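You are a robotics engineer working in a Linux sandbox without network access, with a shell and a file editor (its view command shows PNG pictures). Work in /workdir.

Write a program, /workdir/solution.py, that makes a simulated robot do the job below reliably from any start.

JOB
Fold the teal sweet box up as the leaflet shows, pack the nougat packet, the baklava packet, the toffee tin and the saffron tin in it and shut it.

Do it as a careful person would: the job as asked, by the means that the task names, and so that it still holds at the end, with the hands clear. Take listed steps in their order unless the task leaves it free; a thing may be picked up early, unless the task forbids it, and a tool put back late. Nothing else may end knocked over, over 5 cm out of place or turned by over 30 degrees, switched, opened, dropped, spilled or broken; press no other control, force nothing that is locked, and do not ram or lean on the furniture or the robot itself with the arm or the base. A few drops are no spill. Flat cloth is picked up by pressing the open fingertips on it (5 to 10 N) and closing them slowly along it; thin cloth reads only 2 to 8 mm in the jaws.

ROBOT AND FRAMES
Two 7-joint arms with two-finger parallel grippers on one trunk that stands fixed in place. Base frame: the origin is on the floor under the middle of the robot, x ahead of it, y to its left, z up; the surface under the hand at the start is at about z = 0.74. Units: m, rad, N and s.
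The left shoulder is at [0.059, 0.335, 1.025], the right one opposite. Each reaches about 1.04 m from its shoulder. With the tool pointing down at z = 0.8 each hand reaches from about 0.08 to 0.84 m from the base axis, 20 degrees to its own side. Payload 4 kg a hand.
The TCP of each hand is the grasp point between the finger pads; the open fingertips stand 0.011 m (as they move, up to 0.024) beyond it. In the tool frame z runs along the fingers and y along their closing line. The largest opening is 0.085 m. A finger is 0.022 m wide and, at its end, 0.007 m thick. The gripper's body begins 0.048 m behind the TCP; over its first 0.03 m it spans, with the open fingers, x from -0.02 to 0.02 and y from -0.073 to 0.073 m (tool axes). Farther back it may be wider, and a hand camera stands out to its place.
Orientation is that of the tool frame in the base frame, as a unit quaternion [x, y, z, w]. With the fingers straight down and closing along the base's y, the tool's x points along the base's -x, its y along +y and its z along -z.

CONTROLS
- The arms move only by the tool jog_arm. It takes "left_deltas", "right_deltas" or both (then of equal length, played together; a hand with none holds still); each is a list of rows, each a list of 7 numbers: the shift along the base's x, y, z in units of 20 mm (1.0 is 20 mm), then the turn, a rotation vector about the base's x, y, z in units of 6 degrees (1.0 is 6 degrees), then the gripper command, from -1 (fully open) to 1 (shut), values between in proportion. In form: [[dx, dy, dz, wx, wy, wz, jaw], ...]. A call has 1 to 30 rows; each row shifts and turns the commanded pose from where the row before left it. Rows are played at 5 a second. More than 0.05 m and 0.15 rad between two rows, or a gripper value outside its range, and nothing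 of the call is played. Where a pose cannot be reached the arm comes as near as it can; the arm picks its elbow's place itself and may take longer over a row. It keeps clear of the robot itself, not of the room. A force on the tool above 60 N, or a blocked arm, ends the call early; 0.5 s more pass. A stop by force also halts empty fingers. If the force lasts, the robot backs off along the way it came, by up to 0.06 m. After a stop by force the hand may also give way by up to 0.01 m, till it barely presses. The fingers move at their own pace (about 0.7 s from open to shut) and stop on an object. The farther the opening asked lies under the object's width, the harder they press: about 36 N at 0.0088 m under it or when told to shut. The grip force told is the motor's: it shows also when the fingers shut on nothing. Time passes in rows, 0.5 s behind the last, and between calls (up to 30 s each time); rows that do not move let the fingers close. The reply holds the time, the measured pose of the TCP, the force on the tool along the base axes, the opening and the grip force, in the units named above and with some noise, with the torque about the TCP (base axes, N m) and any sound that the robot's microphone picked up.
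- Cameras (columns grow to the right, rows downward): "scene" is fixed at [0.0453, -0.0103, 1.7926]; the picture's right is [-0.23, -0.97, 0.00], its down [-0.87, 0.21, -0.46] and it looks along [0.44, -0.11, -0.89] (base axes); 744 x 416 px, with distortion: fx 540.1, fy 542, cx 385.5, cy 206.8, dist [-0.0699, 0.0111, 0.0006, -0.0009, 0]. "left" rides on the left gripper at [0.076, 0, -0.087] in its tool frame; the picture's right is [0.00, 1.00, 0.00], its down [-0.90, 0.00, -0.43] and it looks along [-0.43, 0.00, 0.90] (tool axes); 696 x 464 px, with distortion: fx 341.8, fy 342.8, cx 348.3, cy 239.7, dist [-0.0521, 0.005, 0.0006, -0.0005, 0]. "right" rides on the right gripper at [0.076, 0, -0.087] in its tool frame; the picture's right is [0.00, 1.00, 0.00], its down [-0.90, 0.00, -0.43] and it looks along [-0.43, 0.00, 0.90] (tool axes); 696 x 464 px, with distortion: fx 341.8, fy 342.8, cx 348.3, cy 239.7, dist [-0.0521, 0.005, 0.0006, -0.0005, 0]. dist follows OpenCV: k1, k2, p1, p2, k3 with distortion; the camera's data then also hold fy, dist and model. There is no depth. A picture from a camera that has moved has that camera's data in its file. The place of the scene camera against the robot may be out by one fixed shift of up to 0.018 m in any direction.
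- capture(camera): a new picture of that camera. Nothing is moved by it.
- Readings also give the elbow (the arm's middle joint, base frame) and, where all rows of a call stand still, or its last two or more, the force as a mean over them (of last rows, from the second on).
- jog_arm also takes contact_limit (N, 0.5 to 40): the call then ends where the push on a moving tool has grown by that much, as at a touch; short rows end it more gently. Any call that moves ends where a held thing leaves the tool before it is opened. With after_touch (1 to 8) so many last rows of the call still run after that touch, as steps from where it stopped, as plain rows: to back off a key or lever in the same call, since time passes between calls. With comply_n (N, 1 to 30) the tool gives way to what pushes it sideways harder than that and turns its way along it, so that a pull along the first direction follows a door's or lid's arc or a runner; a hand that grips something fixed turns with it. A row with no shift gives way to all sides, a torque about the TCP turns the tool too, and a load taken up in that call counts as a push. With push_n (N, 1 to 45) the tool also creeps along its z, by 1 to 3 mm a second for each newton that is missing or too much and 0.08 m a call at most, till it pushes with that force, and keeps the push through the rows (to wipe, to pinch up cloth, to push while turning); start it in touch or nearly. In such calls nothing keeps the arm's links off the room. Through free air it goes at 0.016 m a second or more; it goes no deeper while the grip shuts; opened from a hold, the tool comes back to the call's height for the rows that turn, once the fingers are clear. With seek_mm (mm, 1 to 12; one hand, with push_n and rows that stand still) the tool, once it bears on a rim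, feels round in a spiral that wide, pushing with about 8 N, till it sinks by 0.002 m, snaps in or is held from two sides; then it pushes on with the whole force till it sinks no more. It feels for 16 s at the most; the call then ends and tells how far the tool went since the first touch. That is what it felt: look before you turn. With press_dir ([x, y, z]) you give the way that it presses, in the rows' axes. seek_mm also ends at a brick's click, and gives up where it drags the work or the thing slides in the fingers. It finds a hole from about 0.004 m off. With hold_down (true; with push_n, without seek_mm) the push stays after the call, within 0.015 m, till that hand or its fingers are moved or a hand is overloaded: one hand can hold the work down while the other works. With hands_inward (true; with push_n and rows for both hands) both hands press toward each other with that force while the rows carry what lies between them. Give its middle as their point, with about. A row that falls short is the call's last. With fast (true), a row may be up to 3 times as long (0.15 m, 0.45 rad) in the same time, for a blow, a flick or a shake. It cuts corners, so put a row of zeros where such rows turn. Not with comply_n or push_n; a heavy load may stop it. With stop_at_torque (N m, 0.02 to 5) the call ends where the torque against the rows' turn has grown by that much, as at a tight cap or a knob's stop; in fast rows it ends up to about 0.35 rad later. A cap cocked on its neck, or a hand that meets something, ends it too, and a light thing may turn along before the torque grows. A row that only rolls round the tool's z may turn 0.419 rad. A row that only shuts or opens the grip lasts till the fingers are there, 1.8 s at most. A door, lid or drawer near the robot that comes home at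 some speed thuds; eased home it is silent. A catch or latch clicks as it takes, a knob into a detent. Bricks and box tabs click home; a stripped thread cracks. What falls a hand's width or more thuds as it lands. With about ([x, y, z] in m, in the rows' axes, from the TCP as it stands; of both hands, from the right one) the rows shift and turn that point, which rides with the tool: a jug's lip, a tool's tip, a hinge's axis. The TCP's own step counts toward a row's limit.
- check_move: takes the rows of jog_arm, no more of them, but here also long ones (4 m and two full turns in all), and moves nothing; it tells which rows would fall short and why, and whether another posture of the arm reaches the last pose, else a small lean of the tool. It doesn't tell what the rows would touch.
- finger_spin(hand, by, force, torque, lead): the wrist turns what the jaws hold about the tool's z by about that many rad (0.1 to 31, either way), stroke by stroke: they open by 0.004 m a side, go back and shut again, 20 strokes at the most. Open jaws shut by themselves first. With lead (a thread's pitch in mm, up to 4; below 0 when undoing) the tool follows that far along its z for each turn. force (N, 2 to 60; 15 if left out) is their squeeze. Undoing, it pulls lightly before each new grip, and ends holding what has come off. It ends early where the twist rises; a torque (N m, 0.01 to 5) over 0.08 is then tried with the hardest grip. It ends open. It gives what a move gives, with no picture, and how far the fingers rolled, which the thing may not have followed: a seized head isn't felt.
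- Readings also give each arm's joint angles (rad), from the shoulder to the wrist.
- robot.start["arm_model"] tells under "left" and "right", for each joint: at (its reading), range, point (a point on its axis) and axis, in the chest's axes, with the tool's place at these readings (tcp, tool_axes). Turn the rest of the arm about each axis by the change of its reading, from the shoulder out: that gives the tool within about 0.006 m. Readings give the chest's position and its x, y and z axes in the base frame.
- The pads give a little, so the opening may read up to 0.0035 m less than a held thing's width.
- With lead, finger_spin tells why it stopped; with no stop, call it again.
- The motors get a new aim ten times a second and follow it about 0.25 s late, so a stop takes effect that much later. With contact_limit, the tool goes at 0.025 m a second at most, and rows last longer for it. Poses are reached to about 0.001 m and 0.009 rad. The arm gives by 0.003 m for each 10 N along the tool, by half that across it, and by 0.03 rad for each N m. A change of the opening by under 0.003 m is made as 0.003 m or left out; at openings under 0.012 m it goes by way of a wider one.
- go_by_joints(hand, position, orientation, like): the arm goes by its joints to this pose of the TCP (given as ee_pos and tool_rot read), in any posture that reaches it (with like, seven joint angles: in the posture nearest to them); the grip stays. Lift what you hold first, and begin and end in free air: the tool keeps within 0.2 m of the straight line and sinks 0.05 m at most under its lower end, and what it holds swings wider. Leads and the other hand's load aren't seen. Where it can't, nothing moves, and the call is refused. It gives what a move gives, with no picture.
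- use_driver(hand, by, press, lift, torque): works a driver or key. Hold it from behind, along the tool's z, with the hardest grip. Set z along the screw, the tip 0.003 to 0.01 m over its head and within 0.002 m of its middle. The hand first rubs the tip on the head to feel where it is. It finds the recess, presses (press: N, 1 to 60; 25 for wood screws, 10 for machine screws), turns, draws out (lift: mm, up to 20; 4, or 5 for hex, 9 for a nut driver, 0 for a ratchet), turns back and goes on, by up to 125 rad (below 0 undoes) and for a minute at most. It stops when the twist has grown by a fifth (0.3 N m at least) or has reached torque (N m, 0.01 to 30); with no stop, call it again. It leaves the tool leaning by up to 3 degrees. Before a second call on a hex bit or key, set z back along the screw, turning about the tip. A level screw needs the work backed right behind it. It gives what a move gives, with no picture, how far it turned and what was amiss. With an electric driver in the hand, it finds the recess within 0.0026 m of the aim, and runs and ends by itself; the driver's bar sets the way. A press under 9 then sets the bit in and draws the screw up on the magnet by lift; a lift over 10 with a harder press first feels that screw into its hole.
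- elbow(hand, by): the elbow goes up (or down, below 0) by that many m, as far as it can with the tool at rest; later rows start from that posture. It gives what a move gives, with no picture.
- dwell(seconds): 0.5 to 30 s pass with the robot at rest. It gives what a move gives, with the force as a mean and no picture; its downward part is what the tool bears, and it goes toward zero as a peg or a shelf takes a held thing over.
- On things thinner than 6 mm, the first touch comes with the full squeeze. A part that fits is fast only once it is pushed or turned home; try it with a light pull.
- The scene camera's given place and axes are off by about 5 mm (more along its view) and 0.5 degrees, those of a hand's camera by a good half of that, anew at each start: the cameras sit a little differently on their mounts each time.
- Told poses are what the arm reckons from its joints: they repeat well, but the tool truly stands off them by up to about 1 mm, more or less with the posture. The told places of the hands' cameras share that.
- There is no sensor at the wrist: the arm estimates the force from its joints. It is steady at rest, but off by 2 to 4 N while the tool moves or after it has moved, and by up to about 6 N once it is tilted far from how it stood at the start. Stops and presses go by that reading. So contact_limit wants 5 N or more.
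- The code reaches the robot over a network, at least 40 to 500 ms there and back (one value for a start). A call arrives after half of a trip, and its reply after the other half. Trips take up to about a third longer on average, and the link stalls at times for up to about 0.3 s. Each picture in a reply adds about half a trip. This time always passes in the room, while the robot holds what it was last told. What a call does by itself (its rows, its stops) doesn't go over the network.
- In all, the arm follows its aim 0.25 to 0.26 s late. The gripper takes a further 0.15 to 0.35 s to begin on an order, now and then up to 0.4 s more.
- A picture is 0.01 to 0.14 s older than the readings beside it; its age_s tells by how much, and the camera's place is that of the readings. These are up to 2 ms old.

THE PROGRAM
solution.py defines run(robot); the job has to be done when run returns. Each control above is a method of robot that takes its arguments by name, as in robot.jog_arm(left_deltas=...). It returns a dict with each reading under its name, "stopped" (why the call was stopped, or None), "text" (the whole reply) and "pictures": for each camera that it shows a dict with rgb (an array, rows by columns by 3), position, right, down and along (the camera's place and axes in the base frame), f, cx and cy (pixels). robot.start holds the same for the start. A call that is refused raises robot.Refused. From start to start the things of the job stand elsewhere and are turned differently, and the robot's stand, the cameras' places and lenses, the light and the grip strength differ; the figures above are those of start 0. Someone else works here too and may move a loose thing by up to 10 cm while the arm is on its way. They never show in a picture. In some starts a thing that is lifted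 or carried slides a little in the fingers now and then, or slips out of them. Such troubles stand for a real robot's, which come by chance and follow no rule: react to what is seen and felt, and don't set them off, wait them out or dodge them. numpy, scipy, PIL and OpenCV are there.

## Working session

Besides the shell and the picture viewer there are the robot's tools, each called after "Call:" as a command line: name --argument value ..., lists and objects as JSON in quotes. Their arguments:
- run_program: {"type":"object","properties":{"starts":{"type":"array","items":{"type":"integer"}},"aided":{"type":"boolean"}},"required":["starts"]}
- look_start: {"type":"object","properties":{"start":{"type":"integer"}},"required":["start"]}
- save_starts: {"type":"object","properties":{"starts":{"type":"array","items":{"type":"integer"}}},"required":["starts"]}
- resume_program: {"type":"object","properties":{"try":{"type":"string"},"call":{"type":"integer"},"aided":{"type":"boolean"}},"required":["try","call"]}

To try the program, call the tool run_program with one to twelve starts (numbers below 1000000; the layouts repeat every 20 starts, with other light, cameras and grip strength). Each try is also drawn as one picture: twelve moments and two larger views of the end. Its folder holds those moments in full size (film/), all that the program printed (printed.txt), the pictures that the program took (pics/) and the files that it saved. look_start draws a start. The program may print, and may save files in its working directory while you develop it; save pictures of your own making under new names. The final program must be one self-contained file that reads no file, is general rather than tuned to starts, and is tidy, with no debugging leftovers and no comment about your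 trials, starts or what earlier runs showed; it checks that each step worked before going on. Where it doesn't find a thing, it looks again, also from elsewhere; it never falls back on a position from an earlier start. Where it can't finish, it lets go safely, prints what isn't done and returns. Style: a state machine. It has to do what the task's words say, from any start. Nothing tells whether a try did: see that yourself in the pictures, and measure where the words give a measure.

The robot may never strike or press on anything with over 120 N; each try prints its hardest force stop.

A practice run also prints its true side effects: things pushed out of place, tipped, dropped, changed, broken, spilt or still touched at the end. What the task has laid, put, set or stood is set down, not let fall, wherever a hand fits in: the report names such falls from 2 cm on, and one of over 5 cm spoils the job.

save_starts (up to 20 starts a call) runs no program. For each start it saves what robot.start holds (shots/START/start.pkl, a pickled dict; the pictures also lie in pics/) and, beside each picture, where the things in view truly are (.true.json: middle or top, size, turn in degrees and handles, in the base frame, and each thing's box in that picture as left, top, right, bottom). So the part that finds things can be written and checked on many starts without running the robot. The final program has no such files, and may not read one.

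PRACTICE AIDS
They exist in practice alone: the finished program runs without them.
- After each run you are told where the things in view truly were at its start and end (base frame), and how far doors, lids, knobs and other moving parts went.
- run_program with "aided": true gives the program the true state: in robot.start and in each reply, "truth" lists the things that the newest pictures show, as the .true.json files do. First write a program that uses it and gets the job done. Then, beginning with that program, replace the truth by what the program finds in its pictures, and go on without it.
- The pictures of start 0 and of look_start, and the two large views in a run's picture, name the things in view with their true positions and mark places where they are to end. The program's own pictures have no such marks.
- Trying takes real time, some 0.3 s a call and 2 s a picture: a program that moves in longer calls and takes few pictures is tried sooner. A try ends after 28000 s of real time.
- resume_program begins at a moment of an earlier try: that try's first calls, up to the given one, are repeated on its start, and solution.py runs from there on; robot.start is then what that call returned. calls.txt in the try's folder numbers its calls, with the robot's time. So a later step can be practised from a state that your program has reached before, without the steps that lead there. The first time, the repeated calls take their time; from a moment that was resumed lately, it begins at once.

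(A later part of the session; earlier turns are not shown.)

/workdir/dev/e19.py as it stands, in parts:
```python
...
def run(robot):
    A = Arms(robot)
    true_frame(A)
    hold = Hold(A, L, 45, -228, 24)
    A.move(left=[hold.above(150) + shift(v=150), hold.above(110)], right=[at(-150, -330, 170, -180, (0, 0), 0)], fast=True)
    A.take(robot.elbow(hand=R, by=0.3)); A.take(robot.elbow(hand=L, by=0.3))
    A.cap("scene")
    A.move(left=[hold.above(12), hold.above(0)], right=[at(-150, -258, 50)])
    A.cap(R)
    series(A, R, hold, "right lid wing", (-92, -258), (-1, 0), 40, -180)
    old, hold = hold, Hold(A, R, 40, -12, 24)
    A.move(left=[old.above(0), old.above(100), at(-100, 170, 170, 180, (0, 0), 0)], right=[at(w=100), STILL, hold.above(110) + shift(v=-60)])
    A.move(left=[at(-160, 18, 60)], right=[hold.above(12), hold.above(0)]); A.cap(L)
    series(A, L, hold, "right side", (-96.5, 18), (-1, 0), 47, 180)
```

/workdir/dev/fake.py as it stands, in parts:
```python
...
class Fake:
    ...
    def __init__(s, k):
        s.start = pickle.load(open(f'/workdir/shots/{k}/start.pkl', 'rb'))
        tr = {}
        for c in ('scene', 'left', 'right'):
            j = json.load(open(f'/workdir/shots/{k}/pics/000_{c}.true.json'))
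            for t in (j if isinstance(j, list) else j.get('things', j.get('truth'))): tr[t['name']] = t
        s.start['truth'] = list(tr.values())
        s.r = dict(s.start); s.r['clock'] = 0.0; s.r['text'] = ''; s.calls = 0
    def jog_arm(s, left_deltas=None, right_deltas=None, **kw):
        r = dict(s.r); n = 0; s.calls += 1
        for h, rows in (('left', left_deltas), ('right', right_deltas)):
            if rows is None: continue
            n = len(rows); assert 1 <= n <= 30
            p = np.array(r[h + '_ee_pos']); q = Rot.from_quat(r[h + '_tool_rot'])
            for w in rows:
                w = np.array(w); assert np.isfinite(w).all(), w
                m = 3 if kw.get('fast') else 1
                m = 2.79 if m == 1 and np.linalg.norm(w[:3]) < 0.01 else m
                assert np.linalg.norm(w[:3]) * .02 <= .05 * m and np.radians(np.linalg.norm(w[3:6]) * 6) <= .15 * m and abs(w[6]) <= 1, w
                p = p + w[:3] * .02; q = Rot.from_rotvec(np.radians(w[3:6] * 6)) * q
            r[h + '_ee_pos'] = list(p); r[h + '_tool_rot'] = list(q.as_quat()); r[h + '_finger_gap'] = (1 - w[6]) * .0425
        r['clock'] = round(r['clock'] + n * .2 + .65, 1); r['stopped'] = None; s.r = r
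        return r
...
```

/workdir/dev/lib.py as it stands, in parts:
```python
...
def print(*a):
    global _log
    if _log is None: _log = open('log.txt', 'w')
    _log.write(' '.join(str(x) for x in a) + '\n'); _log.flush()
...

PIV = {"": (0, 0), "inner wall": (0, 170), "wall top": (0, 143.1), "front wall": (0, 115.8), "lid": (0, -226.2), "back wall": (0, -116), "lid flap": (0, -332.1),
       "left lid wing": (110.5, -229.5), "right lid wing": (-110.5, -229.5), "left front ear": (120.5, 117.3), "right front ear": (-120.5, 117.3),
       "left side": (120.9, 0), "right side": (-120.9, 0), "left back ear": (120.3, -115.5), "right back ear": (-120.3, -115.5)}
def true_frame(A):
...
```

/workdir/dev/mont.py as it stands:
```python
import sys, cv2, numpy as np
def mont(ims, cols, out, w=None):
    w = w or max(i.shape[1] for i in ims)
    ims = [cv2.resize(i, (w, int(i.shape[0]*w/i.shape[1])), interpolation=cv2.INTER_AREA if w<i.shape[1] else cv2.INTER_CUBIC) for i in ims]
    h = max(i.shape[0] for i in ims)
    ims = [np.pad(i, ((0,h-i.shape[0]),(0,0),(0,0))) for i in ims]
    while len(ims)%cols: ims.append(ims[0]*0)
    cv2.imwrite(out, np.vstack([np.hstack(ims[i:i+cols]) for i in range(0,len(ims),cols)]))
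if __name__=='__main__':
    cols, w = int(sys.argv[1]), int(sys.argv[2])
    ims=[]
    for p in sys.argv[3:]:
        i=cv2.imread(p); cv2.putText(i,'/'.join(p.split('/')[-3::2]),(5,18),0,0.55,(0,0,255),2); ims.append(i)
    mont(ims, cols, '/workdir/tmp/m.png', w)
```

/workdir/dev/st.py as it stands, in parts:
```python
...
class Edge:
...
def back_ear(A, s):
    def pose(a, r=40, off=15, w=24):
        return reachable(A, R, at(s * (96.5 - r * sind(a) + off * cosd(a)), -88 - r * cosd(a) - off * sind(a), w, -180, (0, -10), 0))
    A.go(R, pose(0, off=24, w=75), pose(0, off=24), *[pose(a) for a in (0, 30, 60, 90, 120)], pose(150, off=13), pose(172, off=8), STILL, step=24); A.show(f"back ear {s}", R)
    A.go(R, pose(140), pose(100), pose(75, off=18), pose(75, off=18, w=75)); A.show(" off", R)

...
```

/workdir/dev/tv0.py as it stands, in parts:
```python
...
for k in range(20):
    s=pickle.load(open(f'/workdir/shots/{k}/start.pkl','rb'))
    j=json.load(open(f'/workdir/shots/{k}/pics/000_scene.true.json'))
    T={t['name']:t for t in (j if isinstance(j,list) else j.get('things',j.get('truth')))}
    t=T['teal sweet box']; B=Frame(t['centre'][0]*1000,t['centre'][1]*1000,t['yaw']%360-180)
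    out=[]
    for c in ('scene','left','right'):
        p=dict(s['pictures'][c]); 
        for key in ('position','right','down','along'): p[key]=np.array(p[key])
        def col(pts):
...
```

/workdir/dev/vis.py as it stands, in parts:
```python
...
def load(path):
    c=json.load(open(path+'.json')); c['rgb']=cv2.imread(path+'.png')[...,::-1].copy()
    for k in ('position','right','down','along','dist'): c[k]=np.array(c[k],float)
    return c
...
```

```bash
mkdir -p /workdir/dev/f; cd /workdir/dev/f; cat > a_base.py <<'E'
"""Folds the teal sweet box, packs the four sweets in it and shuts it.

Lengths are in mm and angles in degrees. The box frame has its origin under the
middle of the box's base: u points away from the robot, v toward the box's front
wall (the robot's left) and w up. A hand's pose is the array
[u, v, w, spin, lean_u, lean_v, gap] and refers to the tip of the shut fingers.
"""
import cv2
import numpy as np
from scipy.spatial.transform import Rotation

L, R = HANDS = ("left", "right")
SIGN = {L: 1, R: -1}
SHOULDER = {L: np.array([59.0, 335, 1025]), R: np.array([59.0, -335, 1025])}
UP = np.array([0, 0, 1.0])
DOWN = np.diag([-1.0, 1.0, -1.0])
TIP = 24.5      # from the TCP to the tip of the shut fingers
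WRIST = 334     # from that tip to the wrist
CARD = 3.0      # thickness of the card
KEEP = np.nan   # leaves a value of a pose as it is


def sind(a):
    return np.sin(np.radians(a))


def cosd(a):
    return np.cos(np.radians(a))


def turn(rotvec):
    return cv2.Rodrigues(np.radians(np.array(rotvec, float)))[0]


def at(u=KEEP, v=KEEP, w=KEEP, spin=KEEP, lean=(KEEP, KEEP), gap=KEEP):
    return np.array([u, v, w, spin, *lean, gap], float)


def shift(u=0, v=0, w=0, gap=0):
    return at(u, v, w, 0, (0, 0), gap)


STILL = at()


def attitude(pose):
    return turn([-pose[5], pose[4], 0]) @ turn([0, 0, pose[3]]) @ DOWN


class Frame:
    """A level frame, given by its place and its turn in the base frame."""

    def __init__(self, x, y, z, yaw):
        self.origin, self.yaw, self.axes = np.array([x, y, z], float), yaw, turn([0, 0, yaw])

    def point(self, p):
        return np.asarray(p, float) @ self.axes.T + self.origin

    def local(self, p):
        return (np.asarray(p, float) - self.origin) @ self.axes

    def to_base(self, q):
        return at(*self.point(q[:3]), q[3] + self.yaw, self.axes[:2, :2] @ q[4:6], q[6])

    def from_base(self, q):
        return at(*self.local(q[:3]), q[3] - self.yaw, q[4:6] @ self.axes[:2, :2], q[6])

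E
cat > c_box.py <<'E'

# ---------------------------------------------------------------- seeing the box

def mirrored(half):
    return half + [(-u, v) for u, v in reversed(half)]


def blank():
    """The panels of the flat blank: name -> (parent, point on the crease, way out, outline)."""
    panels = {
        "base": (None, (0, 0), (0, 1), mirrored([(96.5, -91.8), (96.5, 91.5)])),
        "front wall": ("base", (0, 91.5), (0, 1), mirrored([(97, 91.5), (97, 139.7)])),
        "wall top": ("front wall", (0, 139.7), (0, 1), mirrored([(97, 139.7), (95, 146.3)])),
        "inner wall": ("wall top", (0, 146.3), (0, 1), mirrored(
            [(94, 146.3), (94, 193.5), (69, 193.5), (67, 197), (37, 197), (35, 193.5)])),
        "back wall": ("base", (0, -91.8), (0, -1), mirrored([(96.5, -139.7), (96.5, -91.8)])),
        "lid": ("back wall", (0, -139.7), (0, -1), mirrored([(92, -312.7), (92, -139.7)])),
        "flap": ("lid", (0, -312.7), (0, -1), mirrored([(75.5, -352), (87, -312.7)])),
    }
    for end, s in (("near", -1), ("far", 1)):
        def side(*outline):
            return [(s * u, v) for u, v in outline[::s]]
        panels[end + " side"] = ("base", (s * 96.5, 0), (s, 0), side(
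            (96.5, -88), (143.5, -88), (143.5, 88), (96.5, 88)))
        panels[end + " front ear"] = (end + " side", (0, 88), (0, 1), side(
            (99, 88), (142, 88), (142, 140), (122, 149), (99, 149)))
        panels[end + " back ear"] = (end + " side", (0, -88), (0, -1), side(
            (100, -143), (122, -143), (142, -133), (142, -88), (100, -88)))
        panels[end + " wing"] = ("lid", (s * 92, 0), (s, 0), side(
            (92, -306), (132, -290.5), (132, -188), (124, -172), (116, -160), (107, -150), (99, -145.5), (92, -144.3)))
    return panels


PANELS = blank()
NAMES = list(PANELS)
ANGLE = {name: 3 + i for i, name in enumerate(NAMES) if i}
MOUNT = {name: slice(18 + 6 * i, 24 + 6 * i) for i, name in enumerate(("scene", L, R))}


def lineage(name):
    return [name] + lineage(PANELS[name][0]) if PANELS[name][0] else []


MOVED_BY = np.array([[joint in lineage(name) for joint in ANGLE] for name in NAMES])


class View:
    """A picture with its camera, and what is teal, not teal or hidden by the robot in it."""

    def __init__(self, name, picture, limbs):
        self.name, self.rgb = name, np.asarray(picture["rgb"], np.float32)
        self.told = np.array(picture["position"]) * 1000, np.array([picture[k] for k in ("right", "down", "along")])
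        self.focal = np.array([picture["f"], picture.get("fy", picture["f"])])
        self.centre = np.array([picture["cx"], picture["cy"]])
        self.dist = picture.get("dist", [0] * 5)
        self.mount(np.zeros(6))
        red, green, blue = cv2.split(cv2.GaussianBlur(self.rgb, (0, 0), 0.8))
        bright = cv2.max(red, cv2.max(green, blue))
        self.chroma = (green + blue) / 2 - red
        self.tealness = (cv2.min(green, blue) - red) / (bright + 15)
        self.hidden = np.zeros(red.shape, np.uint8)
        pixels, depths = self.project(limbs[:, :3])
        for pixel, depth, radius in zip(pixels, depths, limbs[:, 3]):
            if depth > radius + 5 and np.abs(pixel).max() < 1500:
                cv2.circle(self.hidden, (int(pixel[0]), int(pixel[1])), int(self.focal[0] * radius / depth), 1, -1)
        teal = (self.tealness > 0.2) & (bright > 40)
        self.vote = np.where(teal, 1, np.where((self.hidden > 0) | (bright < 40), 0, -1)).astype(np.float32)

    def mount(self, error):
        place, axes = self.told
        self.place, self.axes = place + error[:3] @ axes, turn(error[3:]).T @ axes

    def project(self, points):
        """Pixels and depths of points of the base frame."""
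        seen = (points - self.place) @ self.axes.T
        depth = seen[..., 2]
        x, y = np.moveaxis(seen[..., :2] / np.maximum(depth, 15)[..., None], -1, 0)
        k1, k2, p1, p2, k3 = self.dist
        r2 = np.minimum(x * x + y * y, 2.5)
        gain = 1 + r2 * (k1 + r2 * (k2 + r2 * k3))
        bent = [x * gain + 2 * p1 * x * y + p2 * (r2 + 2 * x * x), y * gain + p1 * (r2 + 2 * y * y) + 2 * p2 * x * y]
        return np.stack(bent, -1) * self.focal + self.centre, depth

    @staticmethod
    def sample(image, pixels, outside=0):
        return cv2.remap(image, pixels.astype(np.float32), None, cv2.INTER_LINEAR, borderValue=(outside,) * 3)

    def plan(self, image, middle, half, step):
        """The image as seen from above, on the level square of that half width about middle."""
        reach = np.arange(-half, half + step / 2, step)
        x, y = np.meshgrid(reach, reach, indexing="ij")
        pixels, depth = self.project(np.stack([x, y, 0 * x], -1) + middle)
        return self.sample(image, np.where(depth[..., None] > 30, pixels, -9))


class Shape:
    """The box at one state: where its panels and creases are in the base frame."""

    def __init__(self, state):
        frame = Frame(*state[:4])
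        self.placing, self.creases = {None: (frame.axes, frame.origin)}, []
        for name, (parent, crease, out, _) in PANELS.items():
            axes, origin = self.placing[parent]
            if parent:
                crease, axis = np.array([*crease, CARD / 2]), np.array([out[1], -out[0], 0])
                self.creases.append((axes @ crease + origin, axes @ axis))
                fold = turn(axis * state[ANGLE[name]])
                axes, origin = axes @ fold, axes @ (crease - fold @ crease) + origin
            self.placing[name] = axes, origin

    def faces(self, view):
        """The rim points of the face that each panel turns to the camera, with their ways out and panels."""
        points, outward = [], []
        for name in NAMES:
            axes, origin = self.placing[name]
            inside = (view.place - origin) @ axes[:, 2] > CARD / 2
            points.append(RIMS[name][0] @ axes[:, :2].T + origin + inside * CARD * axes[:, 2])
            outward.append(RIMS[name][1] @ axes[:, :2].T)
        return np.vstack(points), np.vstack(outward)

    def silhouette(self, view, points=None):
        pixels, depth = view.project(self.faces(view)[0] if points is None else points)
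        image = np.zeros(view.vote.shape, np.uint8)
        fixed = np.round(np.clip(pixels, -3000, 3000) * 8).astype(np.int32)
        for part in RIM_PARTS:
            cv2.fillPoly(image, [fixed[part]], 1, shift=3)
        return image


def rim(outline, step=7):
    """Points along an anticlockwise outline, and the way out at each (none at the corners)."""
    points, outward = [], []
    for a, b in zip(np.array(outline, float), np.roll(outline, -1, 0)):
        length = np.linalg.norm(b - a)
        count = int(length // step)
        points += [a] + [a + (b - a) * (i + 0.5) / count for i in range(count)]
        outward += [(0, 0)] + [((b - a)[1] / length, (a - b)[0] / length)] * count
    return np.array(points), np.array(outward)


RIMS = {name: rim(panel[3]) for name, panel in PANELS.items()}
RIM_PANEL = np.concatenate([np.full(len(RIMS[name][0]), i) for i, name in enumerate(NAMES)])
RIM_PARTS = [np.flatnonzero(RIM_PANEL == i) for i in range(len(NAMES))]


class Box:
    """A running estimate of the box's place, its crease angles and the cameras' mounting errors."""

    def __init__(self):
        self.state = np.concatenate([[550, 0, 742, 0], np.zeros(32)])
        spread = [0, 0, 6, 0] + [0] * 14 + [7, 7, 10, 0.6, 0.6, 0.6] + [3, 3, 4, 0.35, 0.35, 0.35] * 2
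        self.covariance = np.diag(np.square(spread, dtype=float))

    @property
    def frame(self):
        return Frame(*self.state[:4])

    def __getitem__(self, name):
        return self.state[ANGLE[name]]

    def __setitem__(self, name, angle):
        self.state[ANGLE[name]] = angle

    def loosen(self, index, spread):
        self.covariance[index, :] = self.covariance[:, index] = 0
        self.covariance[index, index] = spread ** 2

    def agreement(self, views, state):
        """The area (mm2) of teal inside the box's silhouettes, less that of anything else."""
        shape, total = Shape(state), 0
        for view in views:
            scale = np.linalg.norm(view.place - state[:3]) / view.focal[0]
            total += cv2.sumElems(view.vote * shape.silhouette(view))[0] * scale ** 2
        return total

    def edges(self, view, state, reach):
        """How far the teal's edge lies off the model's along its silhouette, and how that changes with the state."""
        view.mount(state[MOUNT[view.name]])
        shape = Shape(state)
        points, outward = shape.faces(view)
        silhouette = shape.silhouette(view, points)
        pixels, depth = view.project(points)
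        slopes = np.stack([view.project(points + e)[0] - pixels for e in np.eye(3)], -1)
        normal = np.cross(outward, [shape.placing[name][0][:, 2] for name in np.array(NAMES)[RIM_PANEL]])
        along = np.einsum("nij,nj->ni", slopes, normal)
        across = along[:, ::-1] * (1, -1) / np.maximum(np.linalg.norm(along, axis=1), 1e-9)[:, None]
        across *= np.sign(np.einsum("nij,nj,ni->n", slopes, outward, across))[:, None]
        scale = view.focal[0] / np.maximum(depth, 40)
        beyond = (pixels + across * np.maximum(2.5 * scale, 2)[:, None])[None]
        free = (view.sample(silhouette, beyond)[0] == 0) & (view.sample(view.hidden, beyond, 1)[0] == 0)
        keep = np.flatnonzero(free & across.any(1) & (depth > 40))
        if not len(keep):
            return np.zeros(0), np.zeros((0, len(state))), np.zeros(0), 0
        points, pixels, across, scale = points[keep], pixels[keep], across[keep], scale[keep]
        pitch = np.maximum(reach * scale / 12, 0.6)
        steps = np.arange(-16, 17)
        line = pixels[:, None] + steps[:, None] * (across * pitch[:, None])[:, None]
        chroma, tealness = view.sample(view.chroma, line), view.sample(view.tealness, line)
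        fall = chroma[:, 2:-4] - chroma[:, 4:-2]
        fits = (tealness[:, :-8] > 0.22) & (tealness[:, 8:] < 0.18)
        best = np.argmax(fall[:, 1:-1] * fits * np.exp(-(steps[4:-4] / 12) ** 2), 1)
        rows = np.arange(len(keep))
        before, peak, after = (fall[rows, best + i] for i in range(3))
        found = fits[rows, best] & (peak > 3) & (peak >= before) & (peak >= after)
        offset = (best - 12 + 0.5 * (after - before) / np.maximum(2 * peak - before - after, 1e-6)) * pitch
        slope = np.einsum("nij,ni->nj", slopes[keep], across)

        def swing(centre, axis):
            return np.radians(np.cross(points - centre, slope) @ axis)
        change = np.zeros((len(keep), len(state)))
        change[:, :3], change[:, 3] = slope, swing(state[:3], UP)
        change[:, 4:18] = np.transpose([swing(*crease) for crease in shape.creases]) * MOVED_BY[RIM_PANEL[keep]]
        change[:, MOUNT[view.name]] = -np.hstack([slope @ view.axes.T, swing(view.place, view.axes.T)])
        noise = np.hypot(0.35, 0.5 * scale)
        self.debug = pixels, across, offset, found, keep, scale
        return (offset / noise)[found], (change / noise[:, None])[found], (offset / scale)[found], len(keep)

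    def fit(self, views, reaches=(10, 6, 4, 3)):
        """Updates the estimate by the edges in the views; tells how many edge points agree, and of how many."""
        prior, state = self.state, self.state.copy()
        for reach in reaches:
            offset, change, miss, count = zip(*(self.edges(view, state, reach) for view in views))
            offset, change, miss = map(np.concatenate, (offset, change, miss))
            weight = 0.15 / (1 + (2.5 * miss / reach) ** 2) ** 2
            information = change.T @ (change * weight[:, None])
            posterior = np.linalg.solve(np.eye(len(state)) + self.covariance @ information, self.covariance)
            state = prior + posterior @ (change.T @ (weight * offset) + information @ (state - prior))
        self.state, self.covariance = state, posterior
        for view in views:
            view.mount(state[MOUNT[view.name]])
        return int(np.sum(np.abs(miss) < 2)), sum(count)

    def search(self, views, half, yaws):
        """Moves the estimate to where the box's shape matches the teal best, within half of where it is."""
        step, best = 6, (-np.inf, None)
        middle = self.state[:3] + 10 * UP
        votes = [view.plan(view.vote, middle, 372 + half // step * step, step) for view in views]
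        for yaw in yaws:
            state = self.state + np.eye(36)[3] * yaw
            shape = Shape(state)
            match = sum(cv2.matchTemplate(vote, view.plan(shape.silhouette(view).astype(np.float32), middle, 372, step), cv2.TM_CCORR)
                        for view, vote in zip(views, votes))
            state[:2] += (np.array(np.unravel_index(match.argmax(), match.shape)) - half // step) * step
            best = max(best, (match.max(), state), key=lambda pair: pair[0])
        self.state = best[1]


def limbs(readings, own=None):
    """Balls (x, y, z, radius) that cover the robot's arms and hands."""
    balls = []
    for hand in HANDS:
        axes = Rotation.from_quat(readings[hand + "_tool_rot"]).as_matrix()
        tcp, elbow = (np.array(readings[hand + key]) * 1000 for key in ("_ee_pos", "_elbow"))
        half = readings[hand + "_finger_gap"] * 500

        def tool(x, y, z, radius):
            return [*(tcp + axes @ (x, y, z)), radius]
        chains = [[tool(0, s * (half + 3), 16, 14), tool(0, s * (half + 12), -22, 20), tool(0, s * 56, -55, 24)] for s in (-1, 1)]
        chains.append([tool(0, 0, -52, 34), tool(0, 0, -85, 50)])
        if hand != own:
            chains.append([tool(0, 0, -110, 55), tool(0, 0, TIP - WRIST, 72), [*elbow, 78], [*SHOULDER[hand], 75]])
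            chains.append([tool(80, 0, -100, 36), tool(70, 0, -165, 48)])
        for chain in np.array(chains[:2]), *map(np.array, chains[2:]):
            for links in chain.reshape(-1, *chain.shape[-2:]):
                balls += [np.linspace(a, b, 10) for a, b in zip(links, links[1:])]
    return np.vstack(balls)

E
cd ..; cat > tv1.py <<'E'
import pickle, json, numpy as np, cv2, time, sys
exec(open('f/a_base.py').read()); exec(open('f/c_box.py').read())
from mont import mont
np.set_printoptions(suppress=True, linewidth=200, precision=1)
PIV = {"": (0, 0), "inner wall": (0, 170), "wall top": (0, 143.1), "front wall": (0, 115.8), "lid": (0, -226.2), "back wall": (0, -116), "lid flap": (0, -332.1),
       "left lid wing": (110.5, -229.5), "right lid wing": (-110.5, -229.5), "left front ear": (120.5, 117.3), "right front ear": (-120.5, 117.3),
       "left side": (120.9, 0), "right side": (-120.9, 0), "left back ear": (120.3, -115.5), "right back ear": (-120.3, -115.5)}
def truth(k):
    T={}
    for c in ('scene','left','right'):
        j=json.load(open(f'/workdir/shots/{k}/pics/000_{c}.true.json'))
        T.update({t['name']:t for t in (j if isinstance(j,list) else j.get('things',j.get('truth')))})
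    return T
def tframe(T):
    a,b=[],[]
    for k,uv in PIV.items():
        t=T.get(("teal sweet box "+k).strip())
        if t and abs(t["centre"][2]-0.7455)<0.0012: a.append(uv); b.append(np.array(t["centre"][:2])*1000)
    a,b=np.array(a),np.array(b); ac,bc=a-a.mean(0),b-b.mean(0)
    th=np.degrees(np.arctan2((ac[:,0]*bc[:,1]-ac[:,1]*bc[:,0]).sum(),(ac*bc).sum()))
    return np.array([*(b.mean(0)-turn([0,0,th])[:2,:2]@a.mean(0)),743.6,th])
def draw(box,v,scale=1):
    im=v.rgb.copy(); im[v.hidden>0]*=0.6; im=cv2.resize(im.astype(np.uint8)[...,::-1],None,fx=scale,fy=scale,interpolation=cv2.INTER_CUBIC)
    box.debug=None; box.edges(v,box.state,3)
    if box.debug:
        px,ac,off,found,keep,sc=box.debug
        for p,o,f,s in zip(px,off,found,sc):
            cv2.circle(im,tuple(((p+0.5)*scale-0.5).round().astype(int)),1,(0,255,0) if f and abs(o/s)<2 else (0,0,255),-1)
    return im
def first(k):
    s=pickle.load(open(f'/workdir/shots/{k}/start.pkl','rb'))
    t0=time.process_time()
    views=[View(c,p,limbs(s,c)) for c,p in s['pictures'].items()]
    t1=time.process_time()
    box=Box(); box.search(views,330,(0,)); box.search(views,36,range(-12,13,3)); t2=time.process_time()
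    for i,sp in ((0,20),(1,20),(3,4)): box.loosen(i,sp)
    q=box.fit(views,(20,14,9,6,4,3)); t3=time.process_time()
    return box,views,q,(t1-t0,t2-t1,t3-t2)
if __name__=='__main__':
    ims=[]
    for k in range(20):
        box,views,q,ts=first(k)
        print(k,q,box.state[:4]-tframe(truth(k)),np.sqrt(np.diag(box.covariance))[:4],box.state[18:],np.round(np.array(ts)*1000))
        if k in (0,14): ims+=[draw(box,v) for v in views]
    mont(ims,3,'/workdir/tmp/m.png',600)
E
python3 tv1.py
```

```text
0 (463, 560) [ 1.1 -0.6  1.4 -0. ] [2.5 2.2 2.5 0.2] [ 1.9 -2.2 -1.  -0.6  0.7  0.1  1.  -1.8 -1.7  0.2  0.   0.  -0.4  1.2  3.2 -0.  -0.2  0. ] [57. 97. 46.]
1 (369, 447) [-1.7 -1.5  0.5  0.3] [2.4 2.3 2.5 0.2] [-7.2  6.1  2.4  0.3 -0.1 -0.1 -1.7 -1.3  0.8  0.2  0.1  0.   0.8  0.4 -2.6 -0.   0.1 -0.1] [ 67. 101.  65.]
2 (436, 538) [-0.2  0.2 -2.7 -0. ] [2.6 2.3 2.5 0.2] [-2.3 -0.3  3.4 -0.3 -0.2 -0.1  0.2  0.3  3.  -0.1  0.1  0.  -0.7 -0.2 -4.   0.1 -0.4 -0.3] [16. 85. 54.]
3 (389, 465) [-3.2 -3.5  1.   0. ] [2.6 2.3 2.5 0.2] [-7.8  0.4 -1.3 -0.7 -0.1 -0.2 -1.4 -1.5  0.1  0.2 -0.1 -0.  -0.2  1.   0.9 -0.1  0.1  0.1] [ 17. 107.  63.]
4 (469, 573) [-3.7 -1.   3.   0.2] [2.6 2.3 2.5 0.2] [ 6.4 -6.6 10.7 -0.3  0.7 -0.2  1.  -0.  -1.5 -0.  -0.   0.   0.2 -1.7  1.5  0.2 -0.3 -0.1] [ 30. 139.  70.]
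5 (373, 432) [-1.9 -4.5  2.6  0.1] [2.5 2.5 2.6 0.2] [ 1.9 -6.2 15.6  0.5 -0.1 -0.7  0.2 -1.2 -1.1 -0.  -0.1  0.3 -1.6  0.4  0.5 -0.1  0.   0.1] [ 21. 121.  61.]
6 (465, 556) [-4.1 -6.3  0.9  0. ] [2.5 2.3 2.5 0.2] [-1.5 -2.1  7.3 -0.2 -0.4  0.5  0.8 -0.2  1.4 -0.1 -0.1 -0.2 -1.3 -0.3 -1.5  0.2 -0.  -0. ] [ 17. 114.  60.]
7 (257, 352) [-1.1 -2.1  1.9  0.3] [2.5 2.3 2.6 0.2] [ 3.6 -0.6  8.3 -0.1  0.6 -0.3  1.1  1.2  1.  -0.1  0.2 -0.1 -0.7 -1.9 -1.1  0.2 -0.1  0. ] [ 15. 127.  70.]
8 (446, 540) [-1.5 -0.3 -0.5  0.1] [2.5 2.3 2.5 0.2] [ 2.2 -3.1  5.8  0.1  0.6 -0.6  0.3  0.1  1.8  0.1 -0.2  0.1  0.3 -0.6 -2.4  0.2 -0.2 -0.1] [ 18. 142.  79.]
9 (492, 601) [-3.7 -2.2  2.5  0.2] [2.4 2.3 2.5 0.2] [-11.3   7.6  -3.   -0.2  -0.    0.3  -1.8  -0.6   0.4  -0.   -0.2  -0.5  -0.5  -0.5  -0.9  -0.1   0.1   0. ] [ 19. 145.  85.]
10 (430, 520) [-1.9 -4.4  2.6  0.1] [2.5 2.3 2.5 0.2] [ 2.4  0.3  0.4  0.1  0.6 -0.3 -0.2 -0.7  1.7  0.1  0.1  0.   0.4  0.7  0.2  0.1 -0.   0.1] [ 21. 149.  77.]
11 (429, 521) [-1.8 -3.2  0.7  0.1] [2.4 2.3 2.5 0.2] [-3.2  1.2 -5.1 -0.3 -0.3  0.1  0.9 -0.9 -1.5  0.1 -0.1 -0.1 -1.6  0.8  3.4  0.1 -0.1  0.1] [ 22. 155.  80.]
12 (444, 551) [-3.5 -2.5  1.7  0. ] [2.4 2.3 2.5 0.2] [-0.5 -3.3  7.5  0.3  0.4 -0.1  0.2 -0.5  3.3 -0.1  0.   0.   0.3 -0.3 -3.4 -0.   0.  -0.1] [ 22. 151.  80.]
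13 (397, 470) [ 0.5 -0.3  2.9  0.1] [2.5 2.4 2.6 0.2] [ 3.4  3.3 -5.1 -0.5  0.3 -0.3  1.   1.   2.7 -0.2  0.1  0.2 -0.1 -1.5 -0.3  0.   0.1 -0.2] [ 23. 159.  81.]
14 (358, 426) [-3.4 -1.3  2.7  0.1] [2.4 2.4 2.5 0.2] [-0.5 -3.3  7.7  0.3 -0.1  0.1 -0.1 -0.2  1.6  0.  -0.  -0.3 -0.2 -0.7 -1.1 -0.  -0.   0.2] [ 20. 146.  75.]
15 (281, 506) [-3.9 -1.2  1.8  0. ] [2.5 2.3 2.5 0.2] [ 2.5  0.3 -1.2 -0.1  0.5  0.  -0.5 -0.6  1.2  0.   0.1  0.   1.   0.3  0.3 -0.  -0.3 -0.1] [ 28. 141.  60.]
16 (413, 471) [-3.3 -2.7  0.2  0.2] [2.5 2.3 2.5 0.2] [ 0.9 -2.7 11.6  0.1  0.7 -0.2  1.8 -1.1 -1.7  0.2 -0.1 -0.  -1.2  0.6  0.7  0.  -0.3 -0.1] [ 32. 125.  57.]
17 (436, 505) [-2.5 -1.1  1.2 -0.1] [2.6 2.3 2.5 0.2] [ 5.9 -6.1  5.6 -0.1  0.  -0.1 -2.9 -2.4  3.7  0.2 -0.  -0.3  3.3  0.5 -4.1  0.  -0.4  0.1] [ 30. 127.  61.]
18 (316, 386) [-0.9 -3.6 -0.4 -0.2] [2.6 2.3 2.6 0.2] [-0.3 -2.9 16.6 -0.  -0.1 -0.1  0.5 -0.3  0.6  0.1  0.1  0.1 -0.8 -0.1 -2.9  0.1 -0.  -0. ] [ 29. 113.  54.]
19 (453, 535) [-0.7 -1.3 -0.   0.3] [2.4 2.3 2.5 0.2] [ 3.4  0.3  3.1 -0.   0.8  0.1  1.7 -0.7  2.2 -0.  -0.1  0.  -1.2  1.3 -1.5  0.1 -0.  -0.1] [ 15. 104.  64.]
```

View /workdir/tmp/m.png

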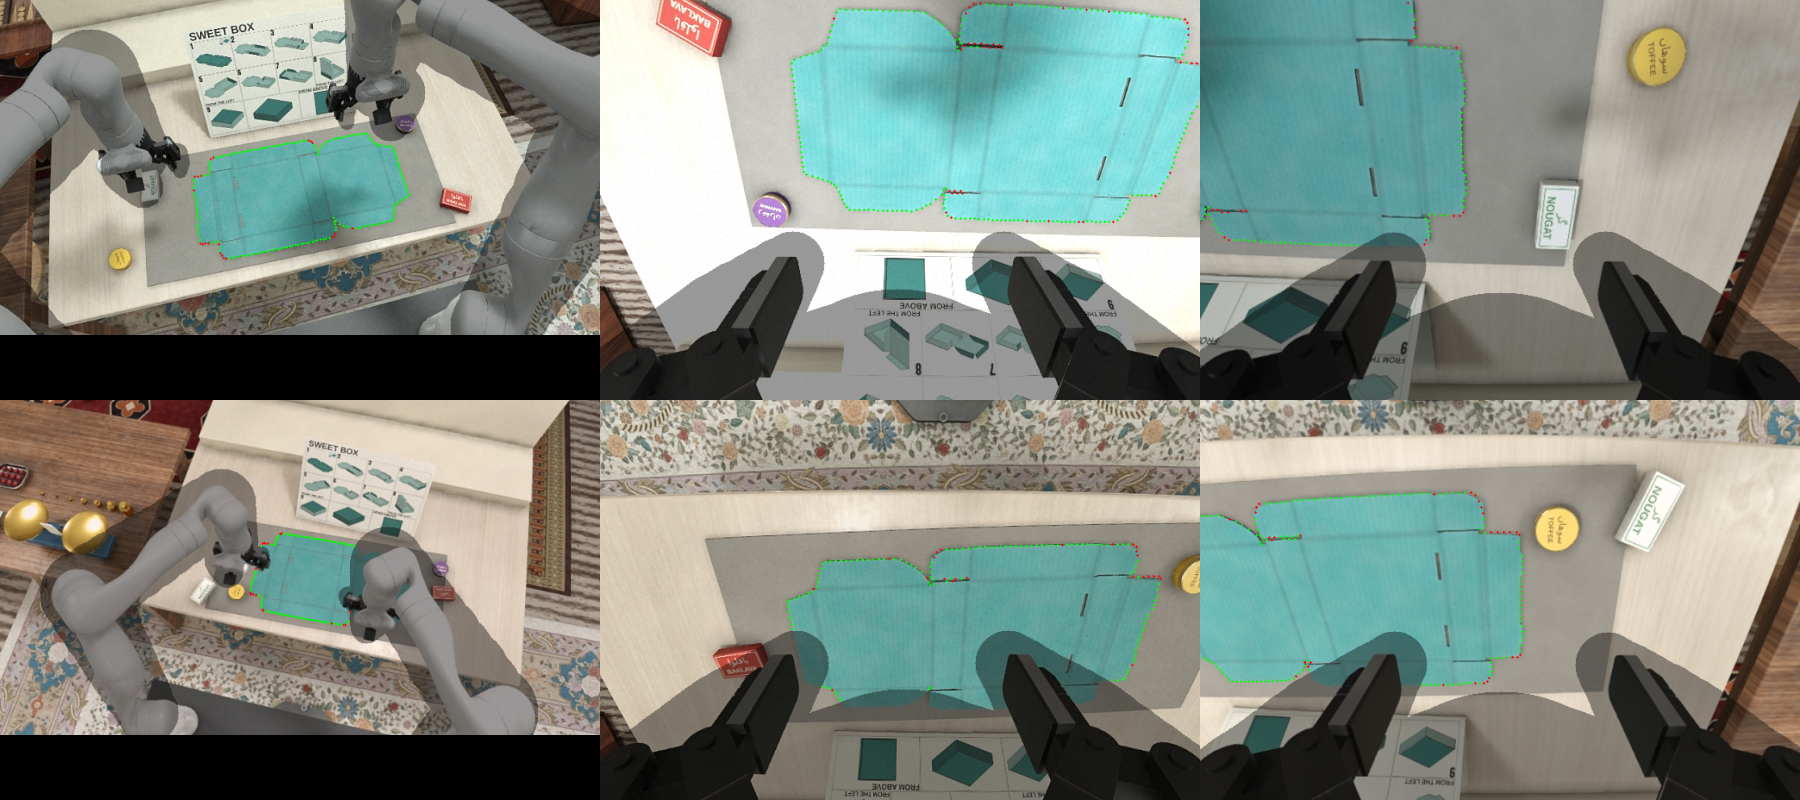

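```bash
cd /workdir/dev; cat > tv2.py <<'E'
from tv1 import *
s=3
u,v=np.meshgrid(np.arange(155,-155,-1/s),np.arange(210,-365,-1/s),indexing='ij')
acc=np.zeros(u.shape+(3,)); n=np.zeros(u.shape)
res={}
for k in range(20):
    box,views,q,ts=first(k)
    for vw in views:
        if vw.name=='scene': continue
        px,d=vw.project(box.frame.point(np.stack([u,v,0*u+3],-1)))
        ok=(vw.sample(vw.hidden,px,1)==0)*(300/d)**4
        acc+=vw.sample(vw.rgb,px)*ok[...,None]; n+=ok
        box.edges(vw,box.state,4)
        px,ac,off,found,keep,sc=box.debug
        for i,o,f,c in zip(keep,off,found,sc):
            if f: res.setdefault(i,[]).append(o/c)
im=(acc/n[...,None]).astype(np.uint8)[...,::-1].copy()
for name,p in PANELS.items():
    q=np.array([((210-b)*s,(155-a)*s) for a,b in p[3]])
    cv2.polylines(im,[np.round(q*8).astype(np.int32)],True,(0,0,255),1,cv2.LINE_AA,3)
cv2.imwrite('/workdir/tmp/m.png',im)
P=np.vstack([RIMS[n][0] for n in NAMES]); O=np.vstack([RIMS[n][1] for n in NAMES])
seg={}
for i,r in res.items():
    if len(r)>6: seg.setdefault((NAMES[RIM_PANEL[i]],tuple(np.round(O[i],2)+0.0)),[]).append(np.median(r))
for k,r in sorted(seg.items()): print(k[0],np.array(k[1]),np.array(r)[::max(1,len(r)//7)])
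E
python3 tv2.py
```

```text
back wall [-1.  0.] [-0.4 -0.3 -0.4 -0.2 -0.3 -0.3]
back wall [ 0. -1.] [-0.8]
far back ear [ 0. -1.] [-0.2 -0.2 -0.1]
far back ear [ 0.5 -0.9] [ 0.8 -1.9  1.8]
far back ear [1. 0.] [ 0.1  0.3  0.2  0.1  0.2 -2.2]
far front ear [-1.  0.] [-0.2]
far front ear [0. 1.] [0.1 0.1 0.1]
far front ear [0.4 0.9] [-2.4  2.3  1.7]
far front ear [1. 0.] [ 0.3  0.   0.2  0.3  0.2 -0.2 -2.8]
far side [1. 0.] [0.4 0.3 0.3 0.4 0.3 0.5 0.5 0.5 0.3]
far wing [0.2 1. ] [-0.9]
far wing [ 0.4 -0.9] [-0.  -0.1 -0.2 -0.2 -0.3 -0.5]
far wing [0.5 0.9] [-0.9]
far wing [0.7 0.7] [-0.6]
far wing [0.8 0.6] [-0.6 -0.4]
far wing [0.9 0.5] [-0.4 -0.5]
far wing [1. 0.] [-0.1  0.  -0.   0.  -0.1 -0.1 -0. ]
flap [-1.  -0.3] [0.1 0.1 0.2 0.1 0. ]
flap [ 0. -1.] [-0.1 -0.1 -0.1 -0.  -0.  -0.   0.1]
flap [ 1.  -0.3] [-0.   0.1  0.2  0.1  0.1]
inner wall [-1.  0.] [-2.8 -2.2 -1.7 -3.7 -3.3 -1.3]
inner wall [0. 1.] [-0.1 -0.6  0.   0.1  0.   0.2 -0.4  0.2]
inner wall [1. 0.] [-0.5 -0.7 -0.9 -1.3 -1.7 -2.1]
lid [-1.  0.] [0.7 1.2]
lid [ 0. -1.] [0.  0.3]
lid [1. 0.] [0.5 0.5]
near back ear [-1.  0.] [ 0.1  0.1  0.1  0.1 -0.1 -3. ]
near back ear [-0.5 -0.9] [ 1.1 -2.7  2.6]
near back ear [ 0. -1.] [-0.5 -0.4 -0.4]
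near back ear [1. 0.] [0.5 0.2 0.3 0.2 0.3 0.4]
near front ear [-1.  0.] [-0.6 -0.4 -0.4 -0.4 -0.4 -0.1 -3.9]
near front ear [-0.4  0.9] [ 2.5  2.1 -3.1]
near front ear [0. 1.] [0.4 0.5 0.5]
near front ear [1. 0.] [0.1]
near side [-1.  0.] [0.2 0.1 0.2 0.2 0.3 0.3 0.5 0.4 0.3]
near wing [-1.  0.] [-0.2 -0.2 -0.2 -0.1 -0.1 -0.   0. ]
near wing [-0.9  0.5] [-0.7 -0.5]
near wing [-0.8  0.6] [-0.6 -0.8]
near wing [-0.7  0.7] [-0.7]
near wing [-0.5  0.9] [-0.9]
near wing [-0.4 -0.9] [-0.8 -0.6 -0.6 -0.5 -0.2 -0.8]
near wing [-0.2  1. ] [-0.7]
```

View /workdir/tmp/m.png

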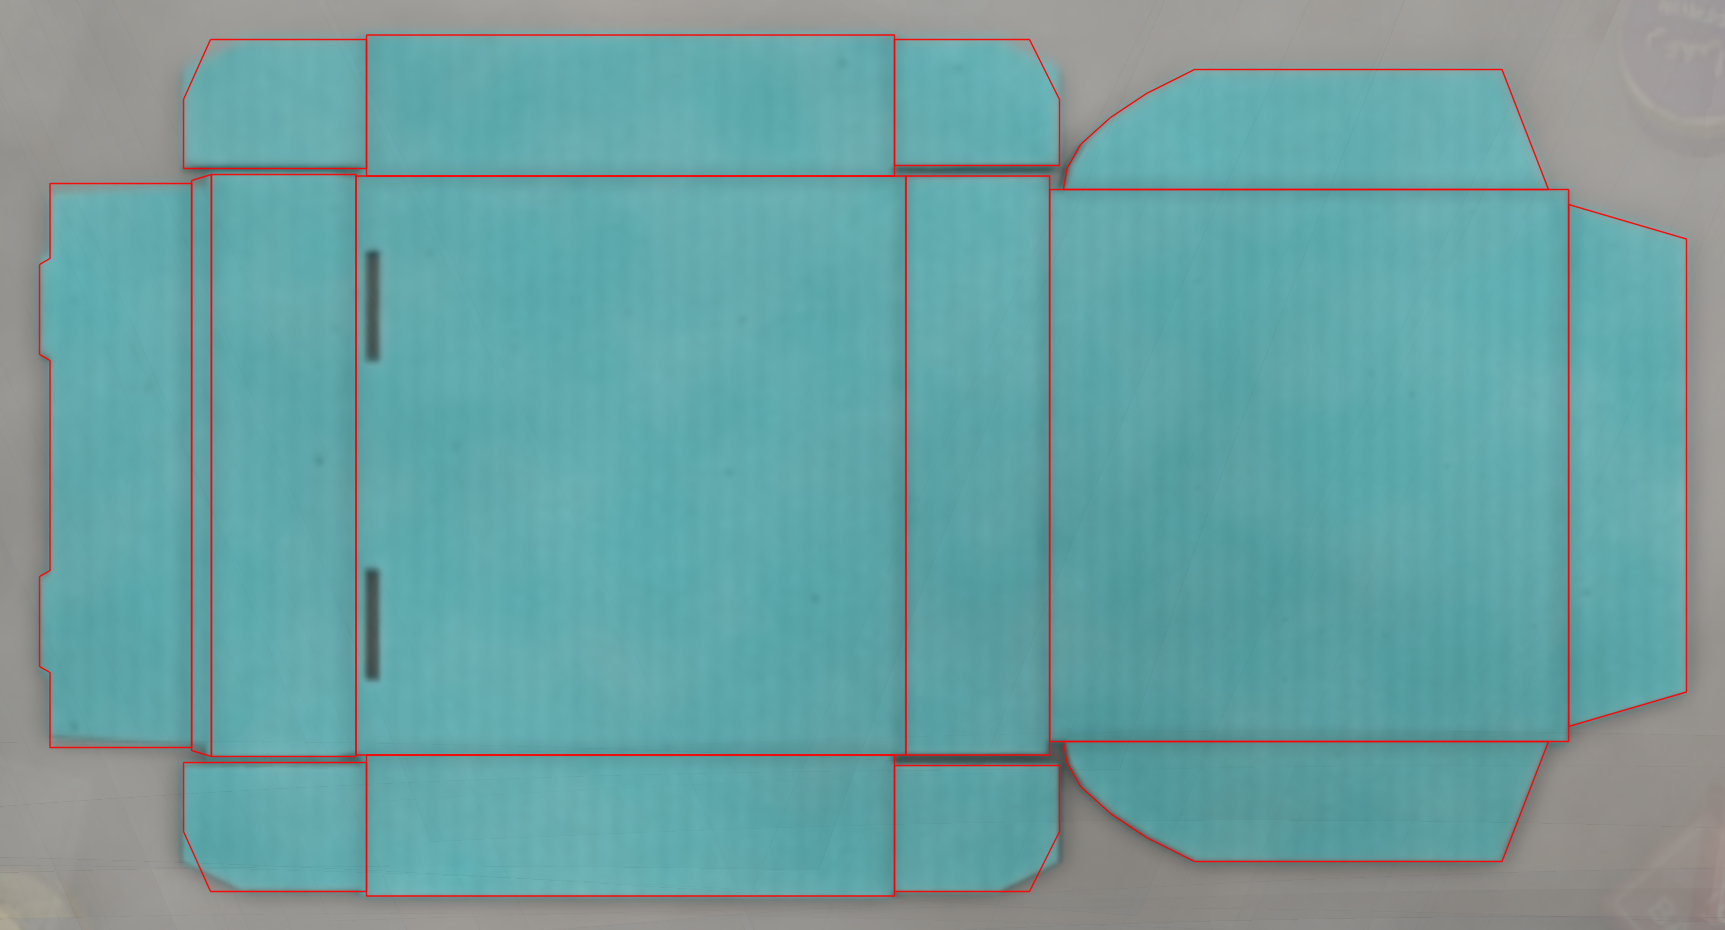

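```bash
cd /workdir/dev; python3 - <<'E'
s=open('f/c_box.py').read()
s=s.replace("(99, 88), (142, 88), (142, 140), (122, 149), (99, 149)","(99, 88), (142, 88), (142, 129), (132, 149), (99, 149)")
s=s.replace("(100, -143), (122, -143), (142, -133), (142, -88), (100, -88)","(99.7, -142.7), (132, -142.7), (142, -123), (142, -88), (99.7, -88)")
s=s.replace("[(94, 146.3), (94, 193.5), (69","[(93, 146.3), (91, 193.5), (69").replace("[(97, 139.7), (95, 146.3)]","[(94, 139.7), (94, 146.3)]")
s=s.replace("(96.5, -88), (143.5, -88), (143.5, 88)","(96.5, -88), (143.8, -88), (143.8, 88)")
s=s.replace("(92, -306), (132, -290.5), (132, -188), (124, -172), (116, -160), (107, -150), (99, -145.5), (92, -144.3)","(92, -305.6), (132, -290), (132, -189), (124, -173), (116, -161), (107, -151), (99, -146.3), (92, -145)")
open('f/c_box.py','w').write(s)
E
cat > tv3.py <<'E'
from tv1 import *
rows={n:[] for n in ("nougat packet","toffee tin","baklava packet","saffron tin")}
for k in range(20):
    box,views,q,ts=first(k); T=truth(k)
    for n in rows:
        if n not in T: print(k,n,'unseen'); rows[n].append(np.zeros((162,81,3),np.uint8)); continue
        c=np.array(T[n]['centre'])*1000+[0,0,10]
        V={v.name:v for v in views}
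        rows[n].append(np.vstack([V[h].plan(V[h].rgb,c,60,1.5) for h in ('scene',L if n[0] in 'nt' else R)]).astype(np.uint8)[...,::-1])
cv2.imwrite('/workdir/tmp/m.png',np.vstack([np.hstack(r) for r in rows.values()]))
E
python3 tv3.py
```

```text
(no output)
```

View /workdir/tmp/m.png

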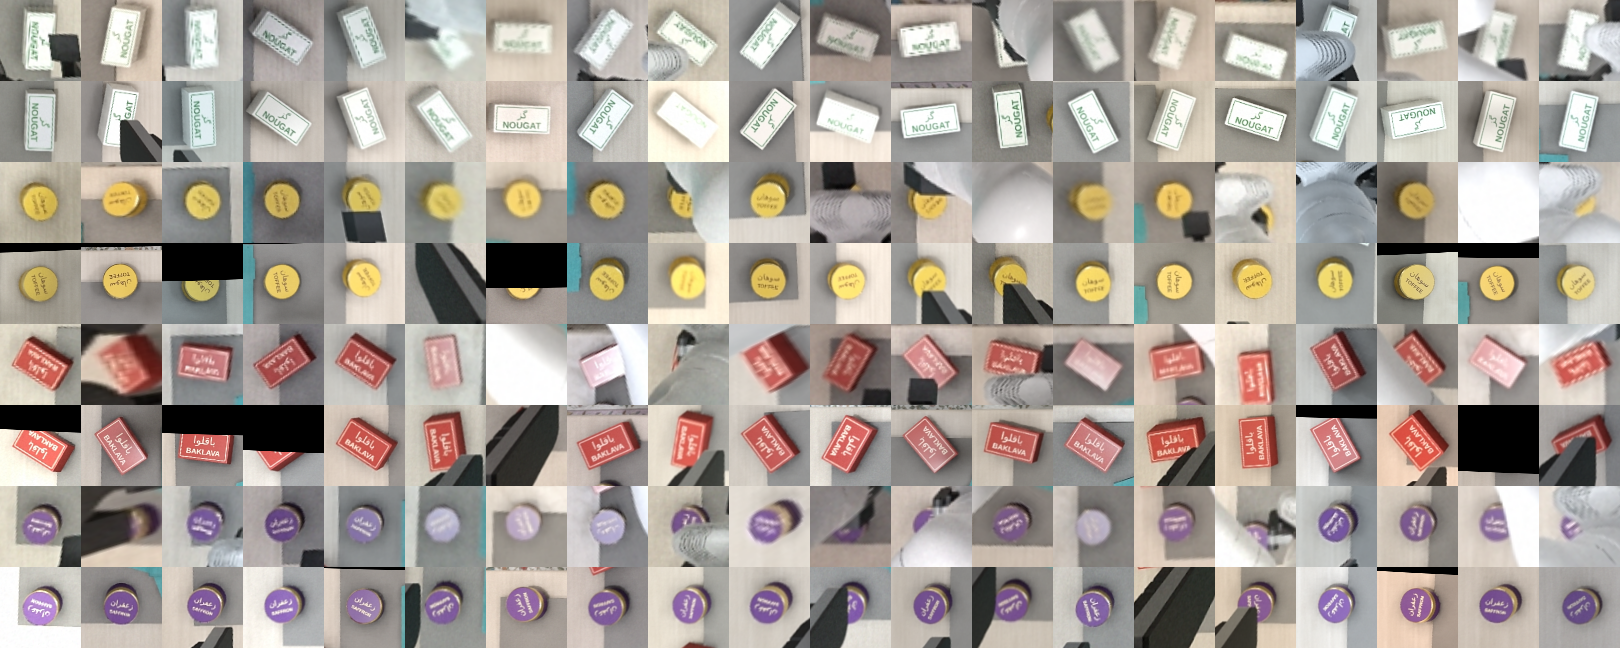

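```bash
cd /workdir/runs; cat */calls.txt | sed 's/^ *[0-9]* *//; s/[0-9.-]\+/N/g' | cut -c1-170 | sort | uniq -c | sort -rn | head -20; cat */log.txt 2>/dev/null | grep -h "NOTE" | sed 's/[0-9.-]\+/N/g' | cut -c1-260 | sort | uniq -c | sort -rn | head -20; cat */log.txt | grep -o "STOP.\{52\}" | sed 's/[0-9.-]\+/N/g' | sort | uniq -c | sort -rn | head -8; grep -B12 -A3 "pinch wing" 031_start9/log.txt | tail -5;  grep -A9 "pinch wing" 031_start9/log.txt | tail -7
```

```text
   4009 N s jog_arm
    478 N s capture
     78 N s elbow
     17 N s dwell
      4 N s go_by_joints
      3 N s check_move
     44    NOTE hardest press of base, trunk or arm so far: N N
     41    NOTE stops so far: N, the hardest at N N
      8    NOTE right hand out of reach, approached as far as the arm can: row N (row N: the arm would meet the other arm; short by N m and N rad)
      8    NOTE heard: click, click
      3    NOTE the left forearm leant on something, up to N N / hardest press of base, trunk or arm so far: N N
      3    NOTE the left forearm leant on something, up to N N
      3    NOTE left hand out of reach, approached as far as the arm can: row N (row N: the arm would meet the other arm; short by N m and N rad)
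      3    NOTE left hand out of reach, approached as far as the arm can: row N (row N: joint N at its end (N is at the shoulder); short by N m and N rad)
      1    NOTE the right upper arm leant on something, up to N N / hardest press of base, trunk or arm so far: N N
      1    NOTE the right upper arm leant on something, up to N N
      1    NOTE right hand out of reach, approached as far as the arm can: row N (row N: joint N at its end (N is at the shoulder); short by N m and N rad) / left joints allow a turn about the tool's z of: [N, N] / right joints allow a turn about the tool's z of: [N, 
      1    NOTE right hand out of reach, approached as far as the arm can: row N (row N: joint N at its end (N is at the shoulder); short by N m and N rad)
      1    NOTE left joints allow a turn about the tool's z of: [N, N] / right joints allow a turn about the tool's z of: [N, N]
      5 STOP in row N (right hand): the force on the tool passed
      5 STOP in row N (right hand): the force on the tool change
      3 STOP in row N (right hand): the arm was blocked (hand on
      2 STOP in row N (right hand): the force on the tool chang
      2 STOP in row N (left hand): the arm was blocked (hand on 
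      1 STOP in row N (right hand): the held thing left the tool
      1 STOP in row N (right hand): the arm was blocked; the com
      1 STOP in row N (right hand): the arm was blocked (hand o
flap off t227 r 0,-345,74 d0,-1,0 F-1,1,0 lf=47 box0,4,0,0
pinch wing t234 l 1,40,6 d8,-3,15 F4,-6,25 r -91,-258,18 d1,-1,0 F0,1,0 g3.2 rlw=90 
 lifted t236 l 0,41,6 d8,-2,15 F4,-6,26 r -93,-174,148 d-1,-2,0 F-2,-1,-4 g2.8 l=-4 
 let go t240 r -91,-227,116 d0,-1,0 F-1,1,0 g24.1 l=-1 
 upright t245 l 0,41,6 d7,-2,15 F4,-5,26 r 0,-84,192 d0,-1,0 F0,-1,1 l=10 
 upright t245 l 0,41,6 d7,-2,15 F4,-5,26 r 0,-84,192 d0,-1,0 F0,-1,1 l=10 
 rest t249 r 0,-323,139 d0,0,0 F0,0,0  
grasp nougat packet t263 l -79,278,3 d1,1,1 F2,0,0 g41.3 l=0 
   grip 6.6
 carry t268 l 37,-25,71 d2,1,1 F1,1,-2 g41.3 bw=31 
 down t270 l 36,-25,6 d1,1,2 F0,0,0 g41.3  
   at [36.43 -24.37 13] 89.0 0
```

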